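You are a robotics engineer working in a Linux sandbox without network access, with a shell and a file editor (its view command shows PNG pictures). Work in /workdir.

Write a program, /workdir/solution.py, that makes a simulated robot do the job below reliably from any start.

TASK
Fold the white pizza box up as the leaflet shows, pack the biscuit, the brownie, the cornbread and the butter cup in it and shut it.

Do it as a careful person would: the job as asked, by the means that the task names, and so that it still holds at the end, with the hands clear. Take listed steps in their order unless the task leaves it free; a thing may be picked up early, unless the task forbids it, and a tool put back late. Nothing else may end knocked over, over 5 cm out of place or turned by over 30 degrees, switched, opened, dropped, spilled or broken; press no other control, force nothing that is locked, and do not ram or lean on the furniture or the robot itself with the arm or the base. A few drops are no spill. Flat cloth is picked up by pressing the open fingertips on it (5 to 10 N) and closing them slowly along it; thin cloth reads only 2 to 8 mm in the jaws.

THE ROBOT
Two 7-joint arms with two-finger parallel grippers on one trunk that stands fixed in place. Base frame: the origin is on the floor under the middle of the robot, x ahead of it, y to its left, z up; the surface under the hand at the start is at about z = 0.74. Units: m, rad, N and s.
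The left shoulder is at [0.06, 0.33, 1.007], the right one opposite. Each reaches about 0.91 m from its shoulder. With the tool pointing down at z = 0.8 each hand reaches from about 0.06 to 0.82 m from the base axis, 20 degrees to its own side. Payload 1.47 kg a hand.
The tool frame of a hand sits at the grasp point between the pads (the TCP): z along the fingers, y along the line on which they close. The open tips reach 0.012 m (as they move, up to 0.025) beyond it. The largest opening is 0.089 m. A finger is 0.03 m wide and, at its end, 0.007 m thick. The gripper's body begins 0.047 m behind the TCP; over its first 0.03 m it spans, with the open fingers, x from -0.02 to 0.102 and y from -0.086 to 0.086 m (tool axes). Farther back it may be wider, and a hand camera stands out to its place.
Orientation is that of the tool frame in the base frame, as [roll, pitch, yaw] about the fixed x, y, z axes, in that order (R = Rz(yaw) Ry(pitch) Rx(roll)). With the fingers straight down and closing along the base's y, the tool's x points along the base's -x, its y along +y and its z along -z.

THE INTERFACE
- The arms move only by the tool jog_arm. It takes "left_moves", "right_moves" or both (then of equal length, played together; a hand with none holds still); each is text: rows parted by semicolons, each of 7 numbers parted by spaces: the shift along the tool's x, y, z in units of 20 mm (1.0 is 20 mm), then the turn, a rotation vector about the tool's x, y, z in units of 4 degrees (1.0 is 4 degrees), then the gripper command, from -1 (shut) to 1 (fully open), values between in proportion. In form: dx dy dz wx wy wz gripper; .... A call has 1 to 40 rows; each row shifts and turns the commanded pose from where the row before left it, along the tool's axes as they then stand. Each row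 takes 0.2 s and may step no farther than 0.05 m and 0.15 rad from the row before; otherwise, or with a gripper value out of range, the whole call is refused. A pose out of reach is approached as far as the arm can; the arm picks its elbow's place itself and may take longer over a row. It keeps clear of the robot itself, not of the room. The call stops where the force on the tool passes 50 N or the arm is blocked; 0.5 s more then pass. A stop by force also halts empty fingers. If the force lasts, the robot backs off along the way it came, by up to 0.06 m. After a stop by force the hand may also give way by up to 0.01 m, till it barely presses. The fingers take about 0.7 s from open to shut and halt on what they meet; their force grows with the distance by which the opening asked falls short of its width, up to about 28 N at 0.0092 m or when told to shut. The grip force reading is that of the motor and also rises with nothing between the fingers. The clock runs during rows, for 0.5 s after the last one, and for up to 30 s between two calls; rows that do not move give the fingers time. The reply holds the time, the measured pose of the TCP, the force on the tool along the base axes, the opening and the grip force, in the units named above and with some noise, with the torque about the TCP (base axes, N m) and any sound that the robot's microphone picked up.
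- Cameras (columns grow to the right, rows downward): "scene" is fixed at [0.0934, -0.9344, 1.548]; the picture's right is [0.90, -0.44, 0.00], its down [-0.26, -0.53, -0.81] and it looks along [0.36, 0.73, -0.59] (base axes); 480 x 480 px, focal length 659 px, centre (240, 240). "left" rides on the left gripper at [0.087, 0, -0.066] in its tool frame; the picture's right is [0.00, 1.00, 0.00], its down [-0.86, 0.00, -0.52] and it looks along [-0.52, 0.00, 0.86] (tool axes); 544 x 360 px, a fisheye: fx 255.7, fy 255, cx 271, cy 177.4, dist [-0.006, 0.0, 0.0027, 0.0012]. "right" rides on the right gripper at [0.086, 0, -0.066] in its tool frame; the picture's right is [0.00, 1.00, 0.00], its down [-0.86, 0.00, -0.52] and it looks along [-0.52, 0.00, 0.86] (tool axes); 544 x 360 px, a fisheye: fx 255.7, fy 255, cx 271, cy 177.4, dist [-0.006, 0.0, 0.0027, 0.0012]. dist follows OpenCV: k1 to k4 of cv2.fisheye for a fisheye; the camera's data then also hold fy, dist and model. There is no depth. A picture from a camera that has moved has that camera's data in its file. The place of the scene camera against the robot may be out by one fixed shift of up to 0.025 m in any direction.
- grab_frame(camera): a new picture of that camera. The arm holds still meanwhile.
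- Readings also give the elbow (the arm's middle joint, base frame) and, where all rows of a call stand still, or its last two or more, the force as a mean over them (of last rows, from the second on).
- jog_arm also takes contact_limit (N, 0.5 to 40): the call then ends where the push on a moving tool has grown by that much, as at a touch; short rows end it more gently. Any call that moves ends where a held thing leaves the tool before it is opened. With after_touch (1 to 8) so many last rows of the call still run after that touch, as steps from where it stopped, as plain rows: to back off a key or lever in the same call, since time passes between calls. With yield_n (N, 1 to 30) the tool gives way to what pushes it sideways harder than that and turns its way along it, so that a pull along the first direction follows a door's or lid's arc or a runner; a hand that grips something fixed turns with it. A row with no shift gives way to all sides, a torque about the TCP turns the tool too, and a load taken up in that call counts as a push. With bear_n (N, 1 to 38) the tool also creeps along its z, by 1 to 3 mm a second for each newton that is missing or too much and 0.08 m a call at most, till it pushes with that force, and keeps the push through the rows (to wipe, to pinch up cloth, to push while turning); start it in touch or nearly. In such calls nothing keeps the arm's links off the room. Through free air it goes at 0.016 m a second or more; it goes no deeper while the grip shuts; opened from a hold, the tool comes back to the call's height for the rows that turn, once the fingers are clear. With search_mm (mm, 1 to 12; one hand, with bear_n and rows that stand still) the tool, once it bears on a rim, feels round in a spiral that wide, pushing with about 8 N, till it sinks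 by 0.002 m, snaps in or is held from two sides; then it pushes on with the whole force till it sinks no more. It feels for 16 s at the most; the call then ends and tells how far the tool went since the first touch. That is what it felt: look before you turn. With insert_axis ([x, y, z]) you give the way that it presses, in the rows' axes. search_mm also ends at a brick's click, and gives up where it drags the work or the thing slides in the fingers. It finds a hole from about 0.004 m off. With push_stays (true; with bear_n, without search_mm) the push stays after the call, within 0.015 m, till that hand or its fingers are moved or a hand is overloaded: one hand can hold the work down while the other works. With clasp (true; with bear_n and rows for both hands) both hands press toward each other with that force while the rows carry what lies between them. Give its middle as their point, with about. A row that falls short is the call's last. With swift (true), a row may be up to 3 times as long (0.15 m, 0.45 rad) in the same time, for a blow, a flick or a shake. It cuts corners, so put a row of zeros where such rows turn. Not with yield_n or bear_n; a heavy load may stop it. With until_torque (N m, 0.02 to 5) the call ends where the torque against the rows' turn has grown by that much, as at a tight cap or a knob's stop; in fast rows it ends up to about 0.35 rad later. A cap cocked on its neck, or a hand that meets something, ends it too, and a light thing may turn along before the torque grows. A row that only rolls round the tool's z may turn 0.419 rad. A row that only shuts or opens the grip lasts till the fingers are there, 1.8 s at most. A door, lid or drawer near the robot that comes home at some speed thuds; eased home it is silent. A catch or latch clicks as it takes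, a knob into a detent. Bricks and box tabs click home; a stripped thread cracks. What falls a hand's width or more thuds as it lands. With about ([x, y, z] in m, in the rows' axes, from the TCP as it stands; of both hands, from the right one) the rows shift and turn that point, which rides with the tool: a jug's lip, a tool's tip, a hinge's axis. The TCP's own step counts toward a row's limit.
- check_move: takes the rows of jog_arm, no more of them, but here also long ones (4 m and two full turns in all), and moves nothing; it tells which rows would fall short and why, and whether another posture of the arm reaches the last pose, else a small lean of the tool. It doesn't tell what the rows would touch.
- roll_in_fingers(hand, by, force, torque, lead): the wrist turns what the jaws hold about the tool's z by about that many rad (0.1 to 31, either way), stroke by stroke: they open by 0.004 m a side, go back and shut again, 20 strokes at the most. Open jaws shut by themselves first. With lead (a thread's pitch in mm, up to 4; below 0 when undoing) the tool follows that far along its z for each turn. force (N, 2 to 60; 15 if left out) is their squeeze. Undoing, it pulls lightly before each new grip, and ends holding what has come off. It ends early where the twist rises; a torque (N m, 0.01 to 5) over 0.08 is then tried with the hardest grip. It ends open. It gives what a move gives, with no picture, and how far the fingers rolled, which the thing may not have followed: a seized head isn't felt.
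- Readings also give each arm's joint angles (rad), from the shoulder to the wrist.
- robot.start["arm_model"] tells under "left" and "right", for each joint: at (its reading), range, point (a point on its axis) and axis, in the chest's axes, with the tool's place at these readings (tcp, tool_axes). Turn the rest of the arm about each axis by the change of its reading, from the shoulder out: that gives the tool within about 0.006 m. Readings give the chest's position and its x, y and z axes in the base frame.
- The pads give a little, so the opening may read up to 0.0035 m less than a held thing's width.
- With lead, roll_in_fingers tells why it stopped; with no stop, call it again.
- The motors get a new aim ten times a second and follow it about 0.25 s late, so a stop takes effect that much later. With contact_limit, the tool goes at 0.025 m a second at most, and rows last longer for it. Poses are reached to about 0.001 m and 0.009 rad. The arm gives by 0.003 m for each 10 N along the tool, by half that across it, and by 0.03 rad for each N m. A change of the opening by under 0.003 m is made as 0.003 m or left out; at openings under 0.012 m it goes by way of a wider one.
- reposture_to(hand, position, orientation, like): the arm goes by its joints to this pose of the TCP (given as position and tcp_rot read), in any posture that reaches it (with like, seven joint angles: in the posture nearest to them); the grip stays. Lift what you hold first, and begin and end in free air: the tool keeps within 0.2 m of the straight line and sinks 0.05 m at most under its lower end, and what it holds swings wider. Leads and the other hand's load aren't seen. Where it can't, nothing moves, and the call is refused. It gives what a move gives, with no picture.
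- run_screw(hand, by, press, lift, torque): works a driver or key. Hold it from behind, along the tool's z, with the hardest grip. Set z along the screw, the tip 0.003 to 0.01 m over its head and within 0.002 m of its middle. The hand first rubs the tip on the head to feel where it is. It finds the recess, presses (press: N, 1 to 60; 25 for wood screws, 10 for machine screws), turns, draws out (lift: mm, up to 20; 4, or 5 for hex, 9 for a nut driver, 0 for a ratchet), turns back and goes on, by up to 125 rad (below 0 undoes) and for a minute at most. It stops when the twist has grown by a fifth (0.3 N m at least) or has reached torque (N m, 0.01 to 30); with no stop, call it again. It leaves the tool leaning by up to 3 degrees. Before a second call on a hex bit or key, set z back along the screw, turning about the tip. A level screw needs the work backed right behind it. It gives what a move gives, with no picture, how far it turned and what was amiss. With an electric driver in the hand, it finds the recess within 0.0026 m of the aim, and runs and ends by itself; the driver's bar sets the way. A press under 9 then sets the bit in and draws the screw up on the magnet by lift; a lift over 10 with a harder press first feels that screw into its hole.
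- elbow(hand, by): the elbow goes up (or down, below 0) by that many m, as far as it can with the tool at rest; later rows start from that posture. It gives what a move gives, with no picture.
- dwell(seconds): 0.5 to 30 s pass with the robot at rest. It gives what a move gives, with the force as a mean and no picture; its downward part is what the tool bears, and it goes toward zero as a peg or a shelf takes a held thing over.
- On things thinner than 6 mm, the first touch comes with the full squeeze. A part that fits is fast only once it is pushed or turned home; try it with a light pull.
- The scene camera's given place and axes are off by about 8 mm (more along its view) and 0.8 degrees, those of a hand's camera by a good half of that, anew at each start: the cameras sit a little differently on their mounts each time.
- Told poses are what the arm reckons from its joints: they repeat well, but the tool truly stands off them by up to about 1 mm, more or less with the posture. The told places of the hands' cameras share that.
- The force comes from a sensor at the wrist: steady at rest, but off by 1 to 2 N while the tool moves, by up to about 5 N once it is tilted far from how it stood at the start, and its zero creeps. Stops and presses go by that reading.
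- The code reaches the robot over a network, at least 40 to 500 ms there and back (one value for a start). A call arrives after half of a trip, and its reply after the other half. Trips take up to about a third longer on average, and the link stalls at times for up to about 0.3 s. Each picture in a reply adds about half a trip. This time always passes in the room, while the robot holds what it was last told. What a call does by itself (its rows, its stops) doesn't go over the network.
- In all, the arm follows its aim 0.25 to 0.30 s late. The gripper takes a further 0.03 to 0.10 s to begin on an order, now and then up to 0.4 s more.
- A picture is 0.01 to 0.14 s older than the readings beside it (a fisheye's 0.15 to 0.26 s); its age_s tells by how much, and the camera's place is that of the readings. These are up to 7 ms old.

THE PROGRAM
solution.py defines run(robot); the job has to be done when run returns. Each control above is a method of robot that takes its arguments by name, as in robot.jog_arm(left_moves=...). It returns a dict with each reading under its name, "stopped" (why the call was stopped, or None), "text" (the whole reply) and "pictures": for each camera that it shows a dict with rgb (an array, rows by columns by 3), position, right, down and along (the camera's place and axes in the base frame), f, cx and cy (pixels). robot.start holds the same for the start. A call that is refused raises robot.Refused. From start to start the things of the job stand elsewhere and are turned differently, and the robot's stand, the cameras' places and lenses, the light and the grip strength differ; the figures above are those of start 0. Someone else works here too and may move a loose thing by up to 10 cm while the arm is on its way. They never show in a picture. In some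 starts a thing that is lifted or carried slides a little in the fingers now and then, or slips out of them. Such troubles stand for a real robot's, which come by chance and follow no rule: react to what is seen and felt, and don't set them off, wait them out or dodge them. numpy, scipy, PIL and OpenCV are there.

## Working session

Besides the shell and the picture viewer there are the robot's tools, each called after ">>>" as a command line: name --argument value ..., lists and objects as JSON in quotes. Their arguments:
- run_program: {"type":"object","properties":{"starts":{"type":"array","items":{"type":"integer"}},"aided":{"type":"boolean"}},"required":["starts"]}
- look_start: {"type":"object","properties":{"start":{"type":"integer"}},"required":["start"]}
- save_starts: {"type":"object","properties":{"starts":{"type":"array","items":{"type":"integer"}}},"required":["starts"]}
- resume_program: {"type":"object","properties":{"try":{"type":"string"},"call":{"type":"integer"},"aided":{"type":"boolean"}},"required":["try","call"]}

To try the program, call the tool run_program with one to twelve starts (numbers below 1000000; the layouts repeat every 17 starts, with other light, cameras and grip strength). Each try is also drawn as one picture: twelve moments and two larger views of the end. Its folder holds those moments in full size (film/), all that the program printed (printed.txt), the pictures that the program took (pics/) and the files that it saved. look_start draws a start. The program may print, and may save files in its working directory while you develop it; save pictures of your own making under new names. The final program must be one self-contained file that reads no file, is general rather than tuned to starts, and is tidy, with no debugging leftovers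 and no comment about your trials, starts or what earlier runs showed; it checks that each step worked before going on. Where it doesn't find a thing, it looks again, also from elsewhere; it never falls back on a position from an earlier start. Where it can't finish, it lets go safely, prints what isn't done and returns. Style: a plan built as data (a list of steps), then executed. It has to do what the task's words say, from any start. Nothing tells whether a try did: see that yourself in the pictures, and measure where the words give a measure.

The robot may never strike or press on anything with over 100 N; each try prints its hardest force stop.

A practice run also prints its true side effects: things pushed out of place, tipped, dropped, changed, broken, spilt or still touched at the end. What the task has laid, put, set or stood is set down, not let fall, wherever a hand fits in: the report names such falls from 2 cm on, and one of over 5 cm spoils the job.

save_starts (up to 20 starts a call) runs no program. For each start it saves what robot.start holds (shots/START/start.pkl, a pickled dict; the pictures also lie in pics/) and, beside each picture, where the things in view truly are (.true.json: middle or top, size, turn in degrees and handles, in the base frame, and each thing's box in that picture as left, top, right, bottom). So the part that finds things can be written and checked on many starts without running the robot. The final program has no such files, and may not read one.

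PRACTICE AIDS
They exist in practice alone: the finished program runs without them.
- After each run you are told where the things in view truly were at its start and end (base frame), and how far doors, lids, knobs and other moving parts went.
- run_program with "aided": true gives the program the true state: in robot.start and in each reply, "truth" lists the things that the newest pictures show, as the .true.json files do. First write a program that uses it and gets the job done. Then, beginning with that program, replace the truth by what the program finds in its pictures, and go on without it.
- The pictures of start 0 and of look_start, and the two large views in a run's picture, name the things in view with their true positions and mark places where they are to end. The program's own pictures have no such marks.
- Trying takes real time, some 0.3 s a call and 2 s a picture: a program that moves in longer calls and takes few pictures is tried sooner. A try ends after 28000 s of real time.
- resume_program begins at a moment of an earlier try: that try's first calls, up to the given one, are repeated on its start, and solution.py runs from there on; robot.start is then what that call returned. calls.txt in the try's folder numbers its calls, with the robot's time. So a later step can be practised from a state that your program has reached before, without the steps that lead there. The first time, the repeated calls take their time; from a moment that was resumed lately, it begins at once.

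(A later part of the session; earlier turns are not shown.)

```bash
cd /workdir && wc -l src/*.py && cat mk.sh && cat src/f_lid.py
```

```text
   94 src/a_head.py
  143 src/b_box.py
  100 src/c2_things.py
  163 src/c_see.py
  379 src/d_arm.py
  419 src/e_tray.py
  367 src/f_lid.py
   90 src/g_run.py
 1755 total
# usage: sh mk.sh [LAST] [run:step ...]
cd /workdir; cat src/*.py dev/devrun.py > tmp/all.py; cat src/a_head.py src/b_box.py src/c_see.py src/c2_things.py src/d_arm.py src/e_tray.py src/f_lid.py $(ls src/g_*.py 2>/dev/null) dev/devrun.py > solution.py; echo "LAST=${1:-99}" >> solution.py; [ $# -gt 0 ] && shift
python3 - "$@" <<'P'
import sys,pickle,zlib,base64
S=[]
for a in sys.argv[1:]:
    r,i=a.split(':'); st=pickle.load(open(f'runs/{r}/states.pkl','rb'))[int(i)]; S.append((int(i),st)); print(r,'call',st['call'])
if S: open('solution.py','a').write('RESUME=%r\n'%base64.b64encode(zlib.compress(pickle.dumps(S))))
P
# --------------------------------------------------------------------------------- folding the lid

def lid_frame(back, lid):
    """A point on the lid's crease, and axes across the lid, out of its inside and along it."""
    return point(0, -HALF_DEPTH - WALL * cos(back), HALF_CARD + WALL * sin(back)), rot(X, 90 - back - lid)


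def wing_pose(side, back, lid, twist=0, along=150, opening=0):
    """The jaws round a wing of the lid, the fingers lying along its crease."""
    crease, axes = lid_frame(back, lid)
    turn = axes @ rot(Z, side * twist)
    tip = crease + axes @ point(side * LID_HALF_WIDTH, 0, along) + turn @ (24 * side * X)
    return Pose(tip, turn @ down(0, 20 if side == NEAR else 0, 180), opening)


def hook_pose(angle, radius, opening):
    """The lower finger under the near wing, while lid and back wall lie in one plane at this angle."""
    turn = rot(X, 50)
    tip = point(-111, -HALF_DEPTH - radius * cos(angle), radius * sin(angle)) + turn @ Y * opening / 2
    return Pose(tip, turn @ down(0, 20, 180), opening)


def flap_pose(back, lid, bend=0, along=12, opening=0):
    """The jaws round the lid's flap."""
    crease, axes = lid_frame(back, lid)
    turn = axes @ rot(X, -bend)
    tip = crease + axes @ point(-20, 0, LID_LENGTH) + turn @ Z * along
    return Pose(tip, turn @ down(0, 10, 180), opening)


def hold_front(rig, u=0, z=17, leans=LEANS):
    left = rig.left
    if left.pinching:
        return
    look_over(rig, left)
    lean = left.least_lean(lambda lean: [ledge_pose(u, 80, lean)], leans)
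    left.travel(ledge_pose(u, 62, lean, 34), 90)
    left.ease_to(ledge_pose(u, z, lean, 34))
    left.pinch("front wall", 12)


def view_lid(rig):
    """Measure how the back wall and the lid stand."""
    rig.right.release()
    rig.right.travel(rig.right.within_reach(Pose(point(30, -200, 290), down(-20), 0)), 290)
    rig.locate(rig.right, loose=("back", "lid"))
    return rig.box.folds["back"], rig.box.folds["lid"]


def take_wing(right, side, back, lid):
    right.travel(wing_pose(side, back, lid, 0, 190, 50), 290)
    right.ease_to(wing_pose(side, back, lid, 0, 150, 50))
    right.pinch("wing")


def hook_lid(rig):
    """Tip the tray so that the lid leaves the table, slip a finger under the near wing and take it."""
    left, right = rig.left, rig.right
    right.release()
    right.travel(Pose(point(-40, -250, 130), down(0), 80), 130)
    hold_front(rig)
    level, pivot, tilt = left.pose, 98 * Y, rot(X, -12)
    left.move(Pose(pivot + tilt @ (level.tip - pivot), tilt @ level.turn), swing=2.5)
    right.travel(hook_pose(9, 232, 80), 150)
    right.move(hook_pose(11, 192, 80), step=10)
    SAY("under", right)
    left.move(level, swing=2.5)
    right.move(*[hook_pose(*row) for row in
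                 ((22, 195, 70), (33, 196, 45), (41, 197, 24), (42, 197, 14), (40, 197, 14))], step=12)
    rig.box.folds.update(back=10, lid=0)
    right.pinch("wing")
    SAY("hooked")


def raise_lid(rig):
    """Lead the lid upright by its near wing, so that the back wall stays raised."""
    right = rig.right
    if "back" in rig.box.folds and view_lid(rig)[0] > 15:
        hold_front(rig)
        take_wing(right, NEAR, *view_lid(rig))
    else:
        hook_lid(rig)
    right.move(*[wing_pose(NEAR, back, 8) for back in (40, 50, 60, 70, 82, 92)], step=15, swing=4)
    rig.box.folds.update(back=35, lid=0)
    rig.wait(6)
    right.check_pinch()
    right.move(*[wing_pose(NEAR, back, 2) for back in (85, 75, 66, 58)])
    SAY("raised")


def fold_wing(rig, side):
    """Take the wing between the jaws and twist it well past square."""
    right = rig.right
    if side == NEAR and right.pinching:
        back, lid = 58, 0
    else:
        hold_front(rig)
        back, lid = view_lid(rig)
        take_wing(right, side, back, lid)
    right.move(*[wing_pose(side, back, lid, twist) for twist in np.linspace(0, 100, 9)])
    rig.box.folds["wing", side] = 57
    rig.wait(5)
    right.check_pinch()
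    right.move(wing_pose(side, back, lid, 80), wing_pose(side, back, lid, 59))
    right.release()


def fold_flap(rig):
    right = rig.right
    hold_front(rig)
    back, lid = view_lid(rig)
    right.travel(flap_pose(back, lid, 0, 60, 50), 290)
    right.ease_to(flap_pose(back, lid, 0, 12, 50))
    right.pinch("flap")
    right.move(*[flap_pose(back, lid, bend) for bend in np.linspace(0, 100, 9)], swing=5)
    rig.box.folds["flap"] = 57
    rig.wait(5)
    right.check_pinch()
    right.move(flap_pose(back, lid, 80), flap_pose(back, lid, 58))
    view_lid(rig)


# ----------------------------------------------------------------------------------------- packing

SLOTS = [point(u, v, 2.8) for u in (-39, 39) for v in (36, -41)]


def food_pose(spot, azimuth, lean, opening=None):
    """The fingers either side of a food that stands on this spot."""
    turn, low = down(azimuth, lean, azimuth + 180), lean / 3
    return Pose(spot + (4 + (15 - low) * sin(lean)) * Z + low * turn[:, 0], turn, opening)


def plan_carry(rig, food, spots, spot_costs):
    """The easiest way to bring the food to one of the spots: cost, arm, pick pose, put pose."""
    place, obstacles = rig.box.place, rig.obstacles(without=food, box=True)
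    x, y, yaw = rig.foods[food.name]
    source = local(point(x, y, TABLE + 2.8 * is_inside(rig, food, 90)), place)

    def cost(arm, pose, room):
        roll = wrap(heading(pose.turn[:, 0]) - arm.bearing(pose.tip)[1])
        strain = max(arm.strain(pose, place), arm.strain(pose.moved(68 * Z), place))
        points = hand_at(pose._replace(opening=food.opening + room))
        return (10 * strain + abs(roll) / 30 + 10 * max(abs(roll) - 135, 0)
                + 3 * crowding(obstacles, points, place, 11))

    fits = [(spot, azimuth, extra + 15 * abs(sin(2 * azimuth)) * (food.period > 15) + 2 * crowding(obstacles, spot + food.top @ rot(Z, -azimuth), place, 13))
            for spot, extra in zip(spots, spot_costs) for azimuth in range(-135, 180, 15)]
    fits = sorted(fits, key=lambda fit: fit[2])[:70]
    plans = []
    for arm in rig.arms:
        for lean in 0, 10, 20, 30, 38, 45:
            picks = [food_pose(source, yaw - place[2] + turn, lean) for turn in range(0, 360, food.period)]
            pick_cost, pick = min(((cost(arm, pose, 22), pose) for pose in picks), key=first)
            puts = [(food_pose(spot, azimuth, lean), extra) for spot, azimuth, extra in fits]
            put_cost, put = min(((cost(arm, pose, 9) + extra, pose) for pose, extra in puts), key=first)
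            PLANLOG(arm.name, lean, pick_cost, put_cost)
            plans.append((pick_cost + put_cost + lean ** 2 / 30, arm, pick, put))
    return min(plans, key=first)


def is_inside(rig, food, half_width):
    points = local(placed(food.top, rig.foods[food.name]), rig.box.place)
    return abs(points[:, :2] - (0, -2)).max() < half_width


def plan_packing(rig, food):
    """Straight into the tray if one hand can do that, else to a spot from which the right one can."""
    plan = plan_carry(rig, food, SLOTS, (0, 3, 12, 15))
    distance = rig.right.bearing(plan[2].tip)[0]
    if plan[0] < 70 or distance < 700:
        return plan
    spots = local(rig.free_spots, rig.box.place)
    spots = spots[abs(spots).max(1) > 130]
    relay = plan_carry(rig, food, spots, [max(rig.right.bearing(spot)[0] - 660, 0) for spot in spots])
    return relay if relay[0] < plan[0] - 50 and rig.right.bearing(relay[3].tip)[0] < distance - 50 else plan


def spot_food(rig, arm, food):
    """Look where the food is now, and tell whether that is where it was thought to be."""
    before, view = rig.foods[food.name], arm.look()
    place = find_food(view, food, before, 160)
    FOODLOG(rig, food, place, view)
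    if place is None:
        if shows_food(view, food, food_rim(food, before)):
            return True
        park(rig.right)
        search_table(rig, [food])
        return False
    rig.foods[food.name] = place
    turned = abs(wrap(place[2] - before[2], food.period))
    return np.linalg.norm(place[:2] - before[:2]) < 4 and turned < 8


def grip_gently(rig, arm, food, pose):
    """Close in small steps till the pads just bear; the jaws need a run-up of 3 mm for each."""
    for opening in food.opening - 0.45 * np.arange(9):
        arm.move(*[pose._replace(opening=opening + 5)] * 3)
        arm.move(*[pose._replace(opening=opening)] * 4)
        if arm.reading("grasp_force") >= food.grip:
            position, turn = arm.measured
            arm.load = Load(food, (food_rim(food, rig.foods[food.name]) - position) @ turn, pose)
            SAY(f"grip {opening:.1f} {arm.width:.1f} {arm.reading('grasp_force')}", arm)
            return
    arm.move(pose._replace(opening=food.opening + 15))
    raise Failed(f"the {food.name} is not between the fingers")


def reach_for(rig, arm, food, pose):
    """Bring the open fingers down round the food, unless it turns out to stand elsewhere."""
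    opened = pose._replace(opening=food.opening + 22)
    park(rig.right if arm is rig.left else rig.left)
    arm.release()
    arm.travel(opened.moved(55 * Z), 90 if arm is rig.left else 130)
    for height in 28, 0:
        if not spot_food(rig, arm, food):
            return False
        if arm.touches(opened.moved(height * Z), 3, 2 + height / 10):
            raise Failed(f"the fingers did not pass the {food.name}")
    return spot_food(rig, arm, food)


def carry(rig, food, make_plan):
    """Take the food from wherever it is found, set it down as planned and see where it stands."""
    for _ in range(6):
        cost, arm, pick, put = make_plan()
        SAY(f"carry {arm.name} cost {cost:.0f} {pick.tip} {put.tip} lean {np.degrees(np.arccos(-0.99999*pick.turn[2, 2])):.0f}")
        if reach_for(rig, arm, food, pick):
            break
    else:
        raise Failed(f"the {food.name} does not stay where it is seen")
    grip_gently(rig, arm, food, pick)
    arm.set_down(put)
    arm.move(Pose(put.tip + 70 * Z))
    x, y, _ = placed(put.tip, rig.box.place)[0]
    rig.foods[food.name] = point(x, y, heading(rig.axes @ put.turn[:, 0]))
    spot_food(rig, arm, food)


def make_room(rig, work):
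    """Put a food aside if it bars the box from the places at which this work can be done."""
    cost, _ = plan_shift(rig, work, rig.obstacles())
    if cost < 50:
        return
    better, goal, food = min(((*plan_shift(rig, work, rig.obstacles(without=food)), food)
                              for food in FOODS), key=first)
    if better < cost - 35:
        card = placed(box_surface(rig.box.folds), [rig.box.place, goal]).reshape(-1, 3)
        costs = np.maximum(100 - cKDTree(card).query(rig.free_spots)[0], 0) ** 2 / 20
        carry(rig, food, lambda: plan_carry(rig, food, local(rig.free_spots, rig.box.place), costs))


def pack(rig, food):
    for _ in range(3):
        carry(rig, food, lambda: plan_packing(rig, food))
        if is_inside(rig, food, 80):
            return
    raise Failed(f"the {food.name} is not in the tray")


# ---------------------------------------------------------------------------------------- shutting

def closing_frame(slope):
    return lid_frame(min(slope, 89), max(slope - 89, 0))


def corner_pose(slope, along, lean, u=115, swivel=0, gap=0):
    """The open right hand behind the lid: one finger on its outside, the other at the far wing."""
    crease, axes = closing_frame(slope)
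    turn = axes @ rot(Z, swivel) @ rot(X, slope - 90 + lean) @ down(90)
    touch = crease + axes @ point(u - 85 * cos(swivel), -HALF_CARD - gap, along)
    return Pose(touch + turn @ point(-15, 42.5, 0), turn, 85)


def near_wing_pose(slope, u, depth):
    """The shut left fingers against the near wing, so far out from the lid's inside."""
    crease, axes = closing_frame(slope)
    turn = rot(X, -30) @ down(0, 20, 180)
    return Pose(crease + axes @ point(-u, depth, 135) - 15 * turn[:, 0], turn, 0)


def tuck_pose(slope, along, gap=0):
    """The open left hand with one finger on the lid and the other in front of its flap."""
    crease, axes = lid_frame(90, slope - 90)
    turn = axes @ rot(X, 62) @ down(0, 15, 180)
    touch = crease + axes @ point(0, -HALF_CARD - gap, along - 50 * cos(28))
    return Pose(touch + turn @ point(15, -25, 0), turn, 50)


BACKING = Pose(point(0, -111.6, 25.7), down(90, 25, -90), 70)
LID_LOWERED, LID_SHUT = 58, 89


def lower_lid(rig):
    """Push the lid over, squeeze its wings from both sides and lead them in between the walls."""
    left, right = rig.left, rig.right
    park(left)
    if view_lid(rig)[1] > LID_LOWERED:
        return
    hold_front(rig, -55, 31, [20])
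    back, lid = view_lid(rig)
    slope = back + 0.7 * lid
    right.travel(corner_pose(slope, 215, 45, gap=28), 290)
    right.move(corner_pose(slope, 160, 45, gap=28))
    way = ((50, 160, 45), (65, 155, 45), (80, 145, 40), (95, 135, 35), (108, 135, 25),
           (120, 135, 20, 114, 11), (128, 135, 15, 112, 19))
    right.move(*[corner_pose(*row) for row in way if row[0] > slope], step=15, swing=5)
    rig.box.folds.update(back=55, lid=25)
    rig.wait(3)
    SAY("over", right)
    left.release()
    left.move(Pose(point(-125, 103, 95), opening=0), near_wing_pose(128, 125, 26), near_wing_pose(128, 108, 21))
    rig.move_both(near_wing_pose(128, 79, 27), corner_pose(128, 135, 15, 79, 21), 12)
    SAY("in", left, right)
    for slope in 133, 138, 143, 150:
        rig.move_both(near_wing_pose(slope, 79, 27), corner_pose(slope, 135, 12, 79, 21), 4)
        SAY(f"slope {slope}", right)
        if right.force[2] > 9 or FAKE("wing"):
            rig.move_both(near_wing_pose(128, 125, 26), corner_pose(120, 135, 20, 114, 11), 8)
            right.move(*[corner_pose(*row) for row in way[4:0:-1]], step=15, swing=5)
            raise Failed("a wing stands on a side wall")
    rig.move_both(near_wing_pose(160, 100, 26), corner_pose(160, 135, 12, 100, 15), 6)
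    rig.wait(3)
    right.move(corner_pose(160, 135, 12, 100, 15, 15), step=4)
    rig.box.folds.update({"back": 88, "lid": 70, **both("wing", 88)})
    right.move(right.pose.moved(point(15, -20, 45)), BACKING.moved(point(0, -27, 88)))
    left.move(left.pose.moved(point(-15, 0, 70)))


def watch_lid(rig, offset):
    """Measure the lowered lid's angle from in front, and from so far off the place behind the box."""
    rig.right.travel(BACKING.moved(offset), 110)
    rig.left.travel(rig.left.within_reach(OVERVIEW["left"]), 150)
    rig.locate(*rig.arms, loose=["lid"])
    return rig.box.folds["lid"]


def shut_lid(rig):
    """Back the box with the right hand; the left tucks the flap in and presses the lid home."""
    left, right = rig.left, rig.right
    if watch_lid(rig, point(0, -27, 88)) < LID_LOWERED:
        raise Failed("the wings do not hold the lid down")
    right.move(BACKING.moved(-27 * Y), BACKING)
    left.travel(tuck_pose(158, 220, 45), 160)
    left.move(tuck_pose(158, 220, 3))
    left.move(*[tuck_pose(160, along) for along in (205, 195, 185, 172)], step=4)
    SAY("tucked", left, right)
    left.move(*[tuck_pose(slope, 172) for slope in (164, 167, 169, 171)], step=4)
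    SAY("lowered", left, right)
    caught = left.force[2] > 9
    left.move(tuck_pose(171, 190, 3), tuck_pose(171, 190, 25), Pose(point(0, 65, 95), down(0, 15, 180), 0))
    SAY("caught")
    if caught or left.touches(Pose(point(0, 65, 53)), 10, 4):
        raise Failed("the flap stands on the front wall")
    rig.wait(5)
    SAY("pressed", left, right)
    right.move(BACKING.moved(-27 * Y))
    rig.box.folds.update(back=88, lid=93, flap=87)
    if watch_lid(rig, point(0, -50, 170)) < LID_SHUT:
        raise Failed("the lid does not stay shut")


def clear_hands(rig):
    for arm in rig.arms:
        park(arm)
```

```bash
cd /workdir && cat src/g_run.py && cat dev/devrun.py
```

```text
# ---------------------------------------------------------------------------------------- the plan

TRIES = 4
TRAY_WORK = [
    ("right", [side_lift(FAR).start]),
    ("right", [side_lift(FAR).start.moved(90 * Z)]),
    ("right", [SIDE_PINCH]),
    ("right", [ear_pose(NEAR, BACK, lean) for lean in (0, -10)]),
    ("left", [ear_pose(NEAR, FRONT, 0)]),
    ("left", [ear_pose(FAR, FRONT, lean) for lean in (0, 10, 20)]),
    ("left", SIDE_PRESS[FAR]),
    ("left", [front_lift(u).start for u in FRONT_SPOTS]),
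    ("left", [roll_pose(53, 16, 0, 44, ease=8)]),
]
LID_WORK = [
    ("right", [SIDE_PINCH]),
    ("right", [hook_pose(9, 232, 80)]),
    ("right", [wing_pose(NEAR, 58, 0)]),
    ("right", [wing_pose(FAR, 33, 0, 0, 195, 50)]),
    ("left", [Pose(point(0, 93, 77), down(0, 8, 180), 36)]),
]


class Step(NamedTuple):
    title: str
    action: Callable
    arguments: tuple = ()
    steps_back: int = 0     # how many earlier steps are done again when this one fails


PLAN = [
    Step("find the blank, the leaflet and the foods", survey),
    Step("fold the near side up", fold_side, (NEAR,)),
    Step("make room for the blank", make_room, (TRAY_WORK,)),
    Step("bring the blank within reach", shift_box, (TRAY_WORK,)),
    Step("fold the far side up", fold_side, (FAR,)),
    Step("turn the far back ear in", fold_ear, (FAR, BACK, 162)),
    Step("turn the near back ear in", fold_ear, (NEAR, BACK, 162)),
    Step("turn the far front ear in", fold_ear, (FAR, FRONT, 115)),
    Step("turn the near front ear in", fold_ear, (NEAR, FRONT, 115)),
    Step("raise the front wall", raise_front),
    Step("bend it over the ears", bend_front),
    Step("roll it down inside", roll_front, steps_back=1),
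    Step("seat its tabs", seat_tabs, steps_back=2),
    Step("bring the lid within reach", shift_box, (LID_WORK,)),
    Step("raise the back wall and the lid", raise_lid),
    Step("fold the near wing in", fold_wing, (NEAR,)),
    Step("fold the far wing in", fold_wing, (FAR,)),
    Step("fold the flap in", fold_flap),
    *[Step(f"pack the {food.name}", pack, (food,)) for food in FOODS],
    Step("lower the lid with its wings inside", lower_lid),
    Step("tuck the flap in and press the lid shut", shut_lid, steps_back=1),
    Step("take the hands away", clear_hands),
]


def let_go(rig):
    """Free the working hand first and the holding one after it, and bring both into an easy posture."""
    for arm in sorted(rig.arms, key=lambda arm: bool(arm.pressing or arm.pinching)):
        for action in Arm.release, Arm.draw_back, park, lambda arm: arm.unwind(arm.parked):
            try:
                action(arm)
            except Failed as trouble:
                print(f"While the {arm.name} hand let go: {trouble}.")


def execute(rig, plan):
    """Do the steps in turn and try again those that fail. Returns the steps that are not done."""
    failures, index = [0] * len(plan), 0
    while index < len(plan):
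        step = plan[index]
        try:
            step.action(rig, *step.arguments)
            index += 1
        except Failed as trouble:
            print(f"Could not {step.title}: {trouble}.")
            let_go(rig)
            failures[index] += 1
            if failures[index] == TRIES:
                break
            index -= step.steps_back
    return plan[index:]


def run(robot):
    undone = execute(Rig(robot), PLAN)
    if undone:
        print("Not done: " + "; ".join(step.title for step in undone) + ".")
    else:
        print("The box is folded, packed and shut.")
import pickle, traceback
np.set_printoptions(precision=1, suppress=True, linewidth=200)
DBG=[]; _L=open('log.txt','w'); _T={}; _seen={}; _rec=[]; _rig=[]
def P(*a): print(*a,file=_L,flush=True)
NM={('side',-1):('right side','ns'),('side',1):('left side','fs'),('ear',-1,1):('right front ear','nfe'),('ear',1,1):('left front ear','ffe'),('ear',-1,-1):('right back ear','nbe'),('ear',1,-1):('left back ear','fbe'),'front':('front wall','fw'),'ledge':('wall top','wt'),'inner':('inner wall','iw'),'back':('back wall','bw'),'lid':('lid','lid'),('wing',-1):('right lid wing','nw'),('wing',1):('left lid wing','fwg'),'flap':('lid flap','fl')}
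class Spy:
    def __init__(s,r): s.r=r; s.start=dict(r.start); s.Refused=r.Refused; s.n=0; s.note(r.start)
    def note(s,o):
        if o.get('truth'):
            if o.get('time',0)-_T.get('t',-9)>1.5: _T.clear()
            _T.update({t['name'].replace('white pizza box ',''):t for t in o['truth']}); _T['t']=o.get('time',0)
    def __getattr__(s,k):
        def f(**kw):
            o=getattr(s.r,k)(**kw); s.n+=1; s.note(o)
            if k!='grab_frame':
                ex=[l[:170] for l in o['text'].split('\n') if l and not l.startswith(('left_','right_','chest','time','left joints','right joints','stops so far')) and 'by as much as was asked' not in l]
                ex=[re.sub(r'stopped in row (\d+) .*left the tool.*',r'LT\1',l) for l in ex]
                if ex and k!='dwell': P('   !!',*ex)
            return o
        return f
def truth_place():
    t=_T.get('white pizza box')
    if t: return np.array([t['centre'][0]*1000,t['centre'][1]*1000,wrap(t['yaw']-180)])
def err(rig):
    t=truth_place()
    return '' if t is None else 'e%s'%np.r_[local(point(*t[:2],TABLE),rig.box.place)[:2],t[2]-rig.box.place[2]]
def SAY(tag,*arms):
    rig=_rig[0]; ch={v:_T[k]['now'] for k,v in NM.values() if k in _T and abs(_T[k]['now']-_seen.get(v,0))>1.5}; _seen.update(ch)
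    P(re.sub(r'\[ +','[',re.sub(' +',' ',' '.join([tag,*['%s%s F%s'%(a.name[0].upper(),a.tip,a.force) for a in arms],err(rig),*['%s=%.0f'%x for x in ch.items()]]))))
FORCE={}; _n={}; _say=SAY
def SAY(tag,*arms):
    _say(tag,*arms); k=tag.split()[0]; _n[k]=_n.get(k,0)+1
    if _n[k] in FORCE.get(k,()): raise Failed('forced')
def FAKE(k):
    _n[k]=_n.get(k,0)+1; return _n[k] in FORCE.get(k,())
def W(tag,a):
    SAY('%s w%.1f g%.0f M%s'%(tag,a.width,a.reading('grasp_force'),np.round(a.reading('moment')@a.rig.axes*100)),a)
def LOG(rig,views,place,folds,score,count):
    _rec.append(dict(hands=[v.hands for v in views],pics=[v.picture for v in views],mounts=[v.mount.copy() for v in views],place=place,folds=folds,truth=dict(_T),got=rig.box.place,step=_rig[1]))
    off=['%s~%.0f'%(NM[k][1],a) for k,a in rig.box.folds.items() if NM[k][0] in _T and abs(a-_T[NM[k][0]]['now'])>(1.5 if k in('lid','back') else 9)]
    SAY(' loc %.2f %d '%(score,count)+' '.join(off))
def FOODLOG(rig,food,p,view):
    t=_T.get(food.name)
    if p is None: _rec.append(dict(food=food.name,hands=[view.hands],pics=[view.picture],mounts=[view.mount.copy()],place=rig.box.place,folds=dict(rig.box.folds),truth=dict(_T),got=rig.box.place,step=_rig[1]))
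    P('  food',None if p is None else p if t is None else np.r_[p[:2]-np.array(t['centre'][:2])*1000,wrap(p[2]-t['yaw'],food.period)],'%.1f'%DBG[0][0] if DBG else '',t and (local(np.array(t['centre'])*1000,rig.box.place),t['tilt']))
def PLANLOG(*a): pass
def state(rig):
    return dict(place=rig.box.place,folds=dict(rig.box.folds),rig={k:getattr(rig,k) for k in('first_place','fixtures','free_spots','clicks')},foods=dict(rig.foods),
        arms=[dict(mount=a.mount.copy(),opening=a.opening,pinching=a.pinching,pressing=a.pressing and tuple(a.pressing[0])) for a in rig.arms],model=rig.readings['arm_model'])
def run(robot):
    spy=Spy(robot); st=None; i0=0; states={}
    if 'left_position' not in spy.start: spy.start.update(robot.dwell(seconds=.5))
    if spy.start['time']>1:
        import base64,zlib
        S=pickle.loads(zlib.decompress(base64.b64decode(RESUME))); i0,st=min(S,key=lambda x:abs(x[1]['time']-spy.start['time'])); spy.start['arm_model']=st['model']; spy.n=st['call']
    rig=Rig(spy); _rig[:]=[rig,0]
    if st:
        rig.box.place,rig.box.folds,rig.foods=st['place'],st['folds'],st['foods']; vars(rig).update(st['rig'])
        for a,d in zip(rig.arms,st['arms']):
            vars(a).update(d)
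            if a.pressing: a.pressing=min([*SIDE_PRESS.values(),FLOOR_PRESS],key=lambda p:np.abs(p[0].tip-d['pressing'][0]).sum())
    def wrapped(i,step):
        def f(rig,*a):
            _rig[1]=i; states.setdefault(i,dict(state(rig),time=rig.readings['time'],call=spy.n))
            P('#%d %s call %d t=%.0f'%(i,step.title,spy.n,rig.readings['time']),*[','.join('%.0f'%x for x in np.degrees(a.reading('joint angles'))[::2]) for a in rig.arms])
            try: step.action(rig,*a)
            except Failed as e:
                P('FAIL',str(e)[:300],[(f.name,f.lineno) for f in traceback.extract_tb(e.__traceback__)][1:]); SAY('at',*rig.arms); P([np.degrees(a.reading('joint angles')).round() for a in rig.arms])
                for c in('scene','left','right'): spy.grab_frame(camera=c)
                raise
        return step._replace(action=f)
    try:
        execute(rig,[wrapped(*x) for x in enumerate(PLAN)][i0:LAST])
        SAY('END')
    except Exception as e:
        P('EXC',repr(e)[:300],[(f.name,f.lineno) for f in traceback.extract_tb(e.__traceback__)][1:]); SAY('at',*rig.arms); P([np.degrees(a.reading('joint angles')).round() for a in rig.arms])
    if type(robot).__name__!='Fake':
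        for c in('scene','left','right'): spy.grab_frame(camera=c)
        SAY('last'); pickle.dump(_rec,open('rec.pkl','wb')); pickle.dump(states,open('states.pkl','wb'))
```

```bash
cd /workdir && cat src/a_head.py src/b_box.py src/c_see.py src/c2_things.py
```

```text
"""Fold the pizza box up, pack the four foods in it and shut it.

Lengths are in mm, angles in degrees and forces in N. Most places are given in the box's own frame:
the origin lies on the table under the middle of the box's floor, x runs from the near side wall to
the far one, y from the back wall to the front wall and z up.
"""
import re
from typing import Callable, NamedTuple, Optional

import cv2
import numpy as np
from scipy.ndimage import map_coordinates
from scipy.optimize import least_squares
from scipy.spatial import cKDTree
from scipy.spatial.transform import Rotation

X, Y, Z = np.eye(3)
NEAR, FAR = -1, 1
BACK, FRONT = -1, 1
TABLE = 740.0


class Failed(Exception):
    """A step did not have the effect that it should have."""


# ---------------------------------------------------------------------------------------- geometry

def first(items):
    return items[0]


def cos(angle):
    return np.cos(np.radians(angle))


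def sin(angle):
    return np.sin(np.radians(angle))


def heading(vector):
    return np.degrees(np.arctan2(vector[1], vector[0]))


def wrap(angle, period=360):
    return (angle + period / 2) % period - period / 2


def unit(vector):
    return vector / np.linalg.norm(vector, axis=-1, keepdims=True)


def dot(vectors, others):
    return (vectors * others).sum(-1)


def point(x, y, z):
    return np.array([x, y, z], float)


def rot(axis, angle):
    return Rotation.from_rotvec(axis * np.radians(angle)).as_matrix()


def placed(points, place):
    """Points of a thing in the base frame, for one place (x, y, yaw) on the table or for many."""
    x, y, yaw = np.moveaxis(np.asarray(place, float), -1, 0)[..., None]
    u, v, z = np.moveaxis(points, -1, 0)
    parts = x + u * cos(yaw) - v * sin(yaw), y + u * sin(yaw) + v * cos(yaw), TABLE + z
    return np.stack(np.broadcast_arrays(*parts), -1)


def local(points, place):
    """Points of the base frame in the frame of a thing at this place."""
    return (points - point(place[0], place[1], TABLE)) @ rot(Z, place[2])


def grid(middle, reach, step):
    """Places round a middle one, so far out and so finely spaced in x, y and yaw."""
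    axes = [m + s * np.arange(-(r // s), r // s + 1) for m, r, s in zip(middle, reach, step)]
    return np.stack(np.meshgrid(*axes), -1).reshape(-1, 3)


def lattice(low, high, spacing):
    """Points that fill the block between two corners."""
    axes = [np.linspace(a, b, int(np.ceil(abs(b - a) / spacing)) + 1) for a, b in zip(low, high)]
    return np.stack(np.meshgrid(*axes), -1).reshape(-1, 3)


def circle(radius, z):
    angles = np.arange(0, 360, 10)
    return np.column_stack([radius * cos(angles), radius * sin(angles), np.full(len(angles), z)])


# ----------------------------------------------------------------------------------------- the box

HALF_CARD = 1.4
HALF_WIDTH, HALF_DEPTH, WALL = 91.0, 96.5, 48.0
LID_HALF_WIDTH, LID_LENGTH = 87.0, 183.5


class Panel:
    """One convex piece of the flat blank, creased to its parent."""

    def __init__(self, parent, outward, corners):
        corners = np.array([(u, v, HALF_CARD) for u, v in corners])
        self.corners = corners[np.argsort(heading((corners - corners.mean(0)).T))]
        self.sides = np.roll(self.corners, -1, 0) - self.corners
        self.parent = parent
        self.axis = np.cross(outward, Z)
        self.pivot = corners[np.argmin(corners @ outward)]
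        counts = np.round(np.linalg.norm(self.sides, axis=1) / 7).astype(int)
        self.along = np.repeat(unit(self.sides), counts, 0)
        self.outward = np.cross(self.along, Z)
        self.rim = np.array([corner + side * (i + 0.5) / count
                             for corner, side, count in zip(self.corners, self.sides, counts)
                             for i in range(count)])
        face = lattice(corners.min(0), corners.max(0), 9)
        self.face = np.vstack([self.rim, face[self.covers(face)]])

    def covers(self, points):
        return (np.cross(self.sides, points[:, None] - self.corners)[..., 2] > 0).all(1)


def cut_blank():
    def across(parent, outward, *corners):
        return Panel(parent, outward, [(side * u, v) for u, v in corners for side in (NEAR, FAR)])

    panels = {
        "floor": across(None, Y, (91.5, -96.5), (91.5, 96.5)),
        "front": across("floor", Y, (91.5, 96.5), (91.5, 145)),
        "ledge": across("front", Y, (88.5, 145), (88.5, 152)),
        "inner": across("ledge", Y, (88, 152), (86, 196.7)),
        "back": across("floor", -Y, (91.5, -96.5), (91.5, -145)),
        "lid": across("back", -Y, (87.5, -145), (87.5, -328)),
        "flap": across("lid", -Y, (82, -328), (70.5, -367)),
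    }
    wall = (91.5, -93), (139, -93), (139, 93), (91.5, 93)
    wing = (87.5, -150), (103, -158), (117, -176.5), (126.5, -194.5), (126.5, -305.5), (87.5, -320.5)
    tab = (32, 196.7), (69, 196.7), (66, 199.7), (35, 199.7)
    for side in NEAR, FAR:
        panels["side", side] = Panel("floor", side * X, np.multiply(wall, (side, 1)))
        panels["wing", side] = Panel("lid", side * X, np.multiply(wing, (side, 1)))
        panels["tab", side] = Panel("inner", Y, np.multiply(tab, (side, 1)))
        for end, length in (BACK, 148.7), (FRONT, 152.6):
            ear = (94.7, 93), (137.2, 93), (137.2, length - 19), (127, length), (94.7, length)
            panels["ear", side, end] = Panel(("side", side), end * Y, np.multiply(ear, (side, end)))
    return panels


BLANK = cut_blank()


def both(kind, angle, *end):
    """The same fold for the near and the far panel of a kind."""
    return {(kind, side, *end): angle for side in (NEAR, FAR)}


def panel_frames(folds):
    """For each panel the turn and shift that take it from the flat blank to where it is folded."""
    frames = {None: (np.eye(3), np.zeros(3))}
    for name, panel in BLANK.items():
        turn, shift = frames[panel.parent]
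        fold = rot(panel.axis, folds.get(name, 0))
        frames[name] = turn @ fold, shift + turn @ (panel.pivot - fold @ panel.pivot)
        yield (panel, *frames[name])


def box_surface(folds, names=BLANK):
    return np.vstack([panel.face @ turn.T + shift
                      for name, (panel, turn, shift) in zip(BLANK, panel_frames(folds)) if name in names])


def name_creases():
    """For each rim point the crease that it lies on, or None where the card is cut."""
    creases = []
    for name, panel in BLANK.items():
        found = [None] * len(panel.rim)
        for other_name, other in BLANK.items():
            for i in np.flatnonzero(other.covers(panel.rim + panel.outward)):
                found[i] = name if other_name == panel.parent else other_name
        creases += found
    return creases


RIM_CREASES = 2 * name_creases()
RIM_IS_CUT = np.array([name is None for name in RIM_CREASES])
RIM_IS_OUTSIDE = np.repeat([False, True], len(RIM_CREASES) // 2)


def box_rims(folds):
    """Points on the rims of the inside and the outside, and the ways along, out of and off each face."""
    rims = [np.broadcast_arrays(panel.rim @ turn.T + shift, panel.along @ turn.T,
                                panel.outward @ turn.T, turn[:, 2] * face)
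            for face in (1, -1) for panel, turn, shift in panel_frames(folds)]
    points, along, outward, normal = np.concatenate(rims, 1)
    return points + HALF_CARD * (normal + outward * ~RIM_IS_CUT[:, None]), along, outward, normal


def behind_card(points, eye, folds):
    hidden = np.zeros(len(points), bool)
    for panel, turn, shift in panel_frames(folds):
        start, rays = (eye - shift) @ turn, (points - eye) @ turn
        share = (HALF_CARD - start[2]) / rays[:, 2]
        hidden |= (share > 0) & (share < 1) & panel.covers(start + rays * share[:, None])
    return hidden


# --------------------------------------------------------------------------------------- the hands

def tip_length(opening):
    """How far the fingertips stand beyond the TCP; they swing on an arc."""
    return np.sqrt(55.0 ** 2 - (opening / 2 - 9) ** 2) - 30.04


def hand_blocks(opening):
    """Corners of the body, camera, wrist, fingers and knuckles, from the fingertips in tool axes."""
    half, knuckle = opening / 2, 49 + 0.42 * opening
    blocks = [((-32, -52, -71), (32, 52, -170)), ((70, -20, -73), (102, 20, -110)),
              ((-62, -20, -105), (85, 20, -150)), ((-48, -48, -175), (48, 48, -300))]
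    for side in -1, 1:
        blocks += [((-15, side * half, 0), (15, side * (half + 7), -10)),
                   ((-15, side * half, -10), (15, side * (half + 13), -55)),
                   ((-15, side * half, -58), (15, side * knuckle, -80))]
    return np.array(blocks, float)


def hand_points(opening):
    return np.vstack([lattice(low, high, max(abs(high - low).min() / 2, 13))
                      for low, high in hand_blocks(opening)])


def behind_hand(points, eye, tip, turn, opening):
    start, rays = (eye - tip) @ turn, (points - eye) @ turn
    shares = (hand_blocks(opening) - start) / rays[:, None, None]
    enter, leave = shares.min(2).max(2), shares.max(2).min(2)
    return ((0 < enter) & (enter < np.minimum(leave, 1))).any(1)
# ------------------------------------------------------------------------------------------ seeing

MOUNT_SPREAD = np.array([4, 4, 7, 0.45, 0.45, 0.45, 1])


class View:
    """One picture of a hand's camera.

    mount tells how the camera truly sits: its shift, its turn and by how many pixels bright things
    bleed over their edges.
    """

    def __init__(self, picture, mount, hands):
        self.picture, self.mount, self.hands = picture, mount, hands
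        axes = np.column_stack([picture[name] for name in ("right", "down", "along")])
        self.axes = Rotation.from_matrix(axes).as_matrix()
        self.eye = 1000 * np.array(picture["position"])
        rgb = cv2.GaussianBlur(np.asarray(picture["rgb"], np.float32), (0, 0), 0.7)
        self.light = np.log(rgb[..., :2].mean(2) + 12)
        tints = -np.diff(np.log(rgb + 8))
        self.tints = tints - np.percentile(tints[(rgb.min(2) > 40) & (rgb.max(2) < 250)], 15, axis=0)

    def project(self, points):
        lens = self.picture
        points = (points - self.eye) @ self.axes - self.mount[:3]
        turn = Rotation.from_rotvec(np.radians(self.mount[3:6])).as_matrix()
        x, y, z = np.moveaxis(points @ turn, -1, 0)
        radius = np.hypot(x, y) + 1e-9
        angle = np.arctan2(radius, z)
        scale = angle * np.polyval([*lens["dist"][::-1], 1], angle ** 2) / radius
        return np.stack([lens["cx"] + lens["f"] * x * scale, lens["cy"] + lens["fy"] * y * scale], -1)

    def light_at(self, pixels, order=0):
        return map_coordinates(self.light, [pixels[..., 1], pixels[..., 0]], order=order, cval=np.nan)

    def shows(self, points):
        """Which of these points lie in the picture and behind neither hand."""
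        pixels = self.project(points)
        radius = np.linalg.norm(pixels - [self.picture["cx"], self.picture["cy"]], axis=1)
        hidden = np.any([behind_hand(points, self.eye, *hand) for hand in self.hands], 0)
        return np.isfinite(self.light_at(pixels)) & (radius < 0.49 * self.light.shape[1]) & ~hidden

    def tint_at(self, pixels):
        """How much redder and yellower than the grey table these pixels are."""
        rows, columns = np.clip(np.round(pixels[:, ::-1]), 0, np.subtract(self.light.shape, 1)).T
        return self.tints[rows.astype(int), columns.astype(int)]

    def contrast(self, inside, outside):
        """From -1 to 1, how clearly each inside point is brighter than its outside one."""
        step = self.light_at(self.project(inside)) - self.light_at(self.project(outside))
        return np.nan_to_num(np.tanh(step / 0.15))

    def find_steps(self, points, along, off, reach):
        """The steps from bright to dark near these edge points: if found, where, and their normals."""
        pixels = self.project(points)
        normals = unit(self.project(points + along) - pixels)[:, ::-1] * [1, -1]
        normals *= np.sign(((self.project(points + off) - pixels) * normals).sum(1, keepdims=True))
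        offsets = np.arange(-reach - 0.75, reach + 0.76, 0.25)
        light = np.exp(self.light_at(pixels[:, None] + normals[:, None] * offsets[:, None], 1))
        steps = np.nan_to_num((light[:, :-6] - light[:, 6:]) / light.mean(1, keepdims=True))
        offsets, top = offsets[3:-3], steps.max(1)
        peak = offsets[steps.argmax(1)]
        weights = np.maximum(steps - 0.6 * top[:, None], 1e-9) * (abs(offsets - peak[:, None]) < 2)
        middle = weights @ offsets / weights.sum(1)
        return (top > 0.05) & (abs(peak) < reach), pixels + normals * middle[:, None], normals


def search(edges, places):
    """The place at which the edges (view, bright points, dark points) show best, and their sum."""
    scores = np.concatenate([
        sum(view.contrast(placed(bright, some), placed(dark, some)).sum(1) for view, bright, dark in edges)
        for some in np.array_split(places, len(places) // 4000 + 1)])
    return places[scores.argmax()], scores.max()


class Box:
    """What is known of the box: its place on the table and the angle of each crease."""

    def __init__(self, place, folds):
        self.place, self.folds = place, dict(folds)

    def edges_in(self, view):
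        """The rim points at which the view should step from bright to dark, and the way to dark.

        Faces that look up are brighter than what surrounds them, and cut edges are dark stripes.
        """
        points, along, outward, normal = box_rims(self.folds)
        eye = local(view.eye, self.place)
        across = unit(np.cross(eye - points, along))
        scale = view.picture["f"] / np.linalg.norm(eye - points, axis=1)
        bent = RIM_IS_OUTSIDE & [self.folds.get(name, 0) > 60 for name in RIM_CREASES]
        bright = (normal[:, 2] > 0.7) & (dot(normal, unit(eye - points)) > 0.3) & (RIM_IS_CUT | bent)
        stripe = (RIM_IS_CUT & (points[:, 2] > 5) & (dot(outward, eye - points) > 0)
                  & (2 * HALF_CARD * abs(dot(normal, across)) * scale > 1.2))
        toward_dark = np.where(bright[:, None], outward, -normal)
        probes = points + 0.5 * normal + np.where(bright[:, None], -3, 1) * outward
        chosen = np.flatnonzero((bright | stripe) & ~behind_card(probes, eye, self.folds)
                                & view.shows(placed(points, self.place)))
        return chosen, (across * np.sign(dot(across, toward_dark))[:, None])[chosen]

    def search_flat(self, views, middle, reach):
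        """Search widely for the outline of the panels that still lie on the table."""
        points, _, outward, normal = box_rims(self.folds)
        lying = (normal[:, 2] > 0.99) & (points[:, 2] < 8)
        lying &= ~behind_card(points + 12 * outward - 5 * Z, 1e4 * Z, self.folds)
        points, outward = points[lying][::3], outward[lying][::3]
        for step, gap in ((12, 12, 3), 11), ((4, 4, 1), 5):
            edges = [(view, points - gap * outward, points + gap * outward) for view in views]
            middle, reach = search(edges, grid(middle, reach, step))[0], (20, 20, 5)
        self.place = middle

    def search(self, views, reach, gap):
        """Search round the present place for all edges, and tell how well they show."""
        points = box_rims(self.folds)[0]
        edges = [(view, points[chosen] - gap * off, points[chosen] + gap * off)
                 for view in views for chosen, off in [self.edges_in(view)]]
        places = grid(self.place, (reach, reach, reach / 3), (gap, gap, gap / 2))
        self.place, score = search(edges, places)
        return score

    def search_fold(self, views, name, angles):
        def score(angle):
            self.folds[name] = angle
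            return self.search(views, 0, 2)

        self.folds[name] = max(angles, key=score)

    def fit(self, views, mounts=(), play=4):
        """Fit the place, within its play, the folds and these camera mounts to the edges in the views.

        Returns the share of the edge points that agree with the pictures.
        """
        creases = list(self.folds)
        guess = np.concatenate([self.place, list(self.folds.values()), *mounts])
        spread = np.concatenate([[play, play, play / 2], [0.3 if abs(self.folds[name] - 90) < 8.5 else 3 for name in creases], *[MOUNT_SPREAD for _ in mounts]])

        def misses(change, matches):
            values = guess + change * spread
            self.place = values[:3]
            self.folds.update(zip(creases, values[3:]))
            for mount, part in zip(mounts, values[3 + len(creases):].reshape(-1, 7)):
                mount[:] = part
            points = placed(box_rims(self.folds)[0], self.place)
            return np.concatenate([np.tile(change / 20, 100), *[
                dot(view.project(points[chosen]) - pixels, normals) + view.mount[6]
                for view, chosen, pixels, normals in matches]])

        change = np.zeros(len(guess))
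        for reach in 7, 4, 2:
            points, along = box_rims(self.folds)[:2]
            matches, expected, turn = [], 0, rot(Z, self.place[2]).T
            for view in views:
                chosen, off = self.edges_in(view)
                found, pixels, normals = view.find_steps(
                    placed(points[chosen], self.place), along[chosen] @ turn, off @ turn, reach)
                matches.append((view, chosen[found], pixels[found], normals[found]))
                expected += len(chosen)
            change = least_squares(misses, change, args=(matches,), loss="cauchy",
                                   f_scale=reach / 4, ftol=1e-4).x
            left = misses(change, matches)[100 * len(change):]
        return (abs(left) < 1.2).sum() / max(expected, 130 * len(views))


class Food(NamedTuple):
    name: str
    top: np.ndarray     # the outline of its top face; the jaws close along its y
    period: int         # it may be gripped again after a turn by this much
    tint: tuple         # how much redder and yellower than the table its middle is
    edge_tint: tuple    # the weights of these two that make its edge stand out
    opening: float      # the opening at which the pads begin to bear on it
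    grip: float         # the force that is enough to carry it


def oblong(length, width, z):
    return lattice((-length / 2, -width / 2, z), (length / 2, width / 2, z), 10)


BISCUIT = Food("biscuit", circle(26, 20), 15, (0.42, 0.83), (0, 1), 53.2, 1.0)
BROWNIE = Food("brownie", oblong(55.5, 40, 22), 180, (0.32, 0.16), (3.6, -2.2), 39.4, 1.2)
CORNBREAD = Food("cornbread", oblong(48.5, 48.5, 24), 90, (0.40, 0.85), (0, 1), 51.7, 1.5)
BUTTER_CUP = Food("butter cup", circle(24, 21), 15, (0.07, 0.15), (0, 1), 47.0, 0.8)
FOODS = BISCUIT, BROWNIE, CORNBREAD, BUTTER_CUP
LEAFLET = lattice((0, -210, 0), (0, 210, 265), 15) @ np.array([X, Y, (0.73, 0, 1)])


def ground_point(view, pixel, height):
    """Roughly where the ray through this pixel comes down to this height over the table."""
    offset = (pixel - [view.picture["cx"], view.picture["cy"]]) / view.picture["f"]
    angle = np.linalg.norm(offset)
    ray = view.axes @ [*offset * np.sinc(angle / np.pi), np.cos(angle)]
    return view.eye + ray * (TABLE + height - view.eye[2]) / min(ray[2], -0.01)


def fit_food(view, food, contour, guess):
    """The place at which the food would show this contour, and by how many mm the two differ."""
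    directions = circle(1, 0)[:, :2].T
    extents = (contour @ directions).max(0)
    scale = np.linalg.norm(guess - view.eye) / view.picture["f"]

    def misses(values):
        place, side_seen, blur = values[:3], values[3], values[4]
        shape = np.vstack([food.top, food.top * [1, 1, 1 - side_seen]])
        return ((view.project(placed(shape, place)) @ directions).max(0) + blur - extents) * scale

    bounds = [-np.inf] * 3 + [0, -1.2], [np.inf] * 3 + [0.1 if food is BUTTER_CUP else 1, 0.8]
    best = min((least_squares(misses, [*guess[:2], yaw, 0.05, 0], bounds=bounds, ftol=1e-3,
                              x_scale=[1, 1, 3, 0.1, 1])
                for yaw in range(0, food.period, 45)), key=lambda fit: fit.cost)
    return np.sqrt(np.mean(best.fun ** 2)), best.x[:3]


def find_food(view, food, around, radius):
    """The food's place, if the view shows it within the radius round a point."""
    found = []
    for level in 0.22, 0.35, 0.48, 0.62:
        mask = (view.tints @ food.edge_tint > level).astype(np.uint8)
        for contour in cv2.findContours(mask, cv2.RETR_LIST, cv2.CHAIN_APPROX_NONE)[0]:
            if not 30 < len(contour) < 900 or cv2.contourArea(contour, oriented=True) > 0:
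                continue
            contour = contour[:, 0]
            middle = (contour.min(0) + contour.max(0)) / 2
            guess = ground_point(view, middle, 18)
            inner, outer = (view.tint_at(middle + k * (contour - middle)) for k in (0.5, 1.4))
            if (np.linalg.norm(guess[:2] - around[:2]) < radius
                    and (abs(np.median(inner, 0) - food.tint) < (0.2, 0.33)).all()
                    and np.percentile(outer[:, 1], 30) < 0.19):
                found.append(fit_food(view, food, contour, guess))
    miss, place = min(found, key=first, default=(np.inf, None))
    DBG[:] = sorted(found, key=first)
    return place if miss < 1.6 else None


def food_rim(food, place):
    """Points just inside the edge of the food's top."""
    return placed(food.top[np.linalg.norm(food.top[:, :2], axis=1) > 19] * (0.88, 0.88, 1), place)


def shows_food(view, food, rim):
    """Whether the view shows the food's colour along this rim, or along one a few mm off it."""
    return any(np.mean(view.tint_at(view.project(rim + shift)) @ food.edge_tint > 0.3) > 0.8
               for shift in lattice((-3, -3, -4), (3, 3, 2), 2))


def find_leaflet(views, box_place):
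    """The place of the middle of the leaflet's foot, if these views show it beyond the box."""
    foot, sides = LEAFLET[:, 2] == 0, (abs(LEAFLET[:, 1]) == 210) & (LEAFLET[:, 2] < 170)
    points, off = LEAFLET[foot ^ sides], np.where(foot[:, None], -X, np.sign(LEAFLET) * Y)[foot ^ sides]
    place, reach = (box_place[0] + 300, box_place[1], 0), (160, 260, 28)
    for step, gap in ((12, 14, 3.5), 12), ((3, 4, 1), 6):
        edges = [(view, points - gap * off, points + gap * off) for view in views]
        (place, score), reach = search(edges, grid(place, reach, step)), (15, 20, 4)
    DBG[:] = [score / len(points)]
    return place if score > 0.6 * len(points) else None


def find_clutter(view, box_place):
    """Points over whatever coloured things stand beyond the lid's end of the blank."""
    points = placed(lattice((-300, -560, 12), (250, -340, 12), 12), (*box_place[:2], 0))
    pixels = view.project(points)
    points = points[np.isfinite(view.light_at(pixels)) & (view.tint_at(pixels)[:, 1] > 0.5)]
    return np.vstack([points + height * Z for height in (-10, 10, 30, 45)])
```

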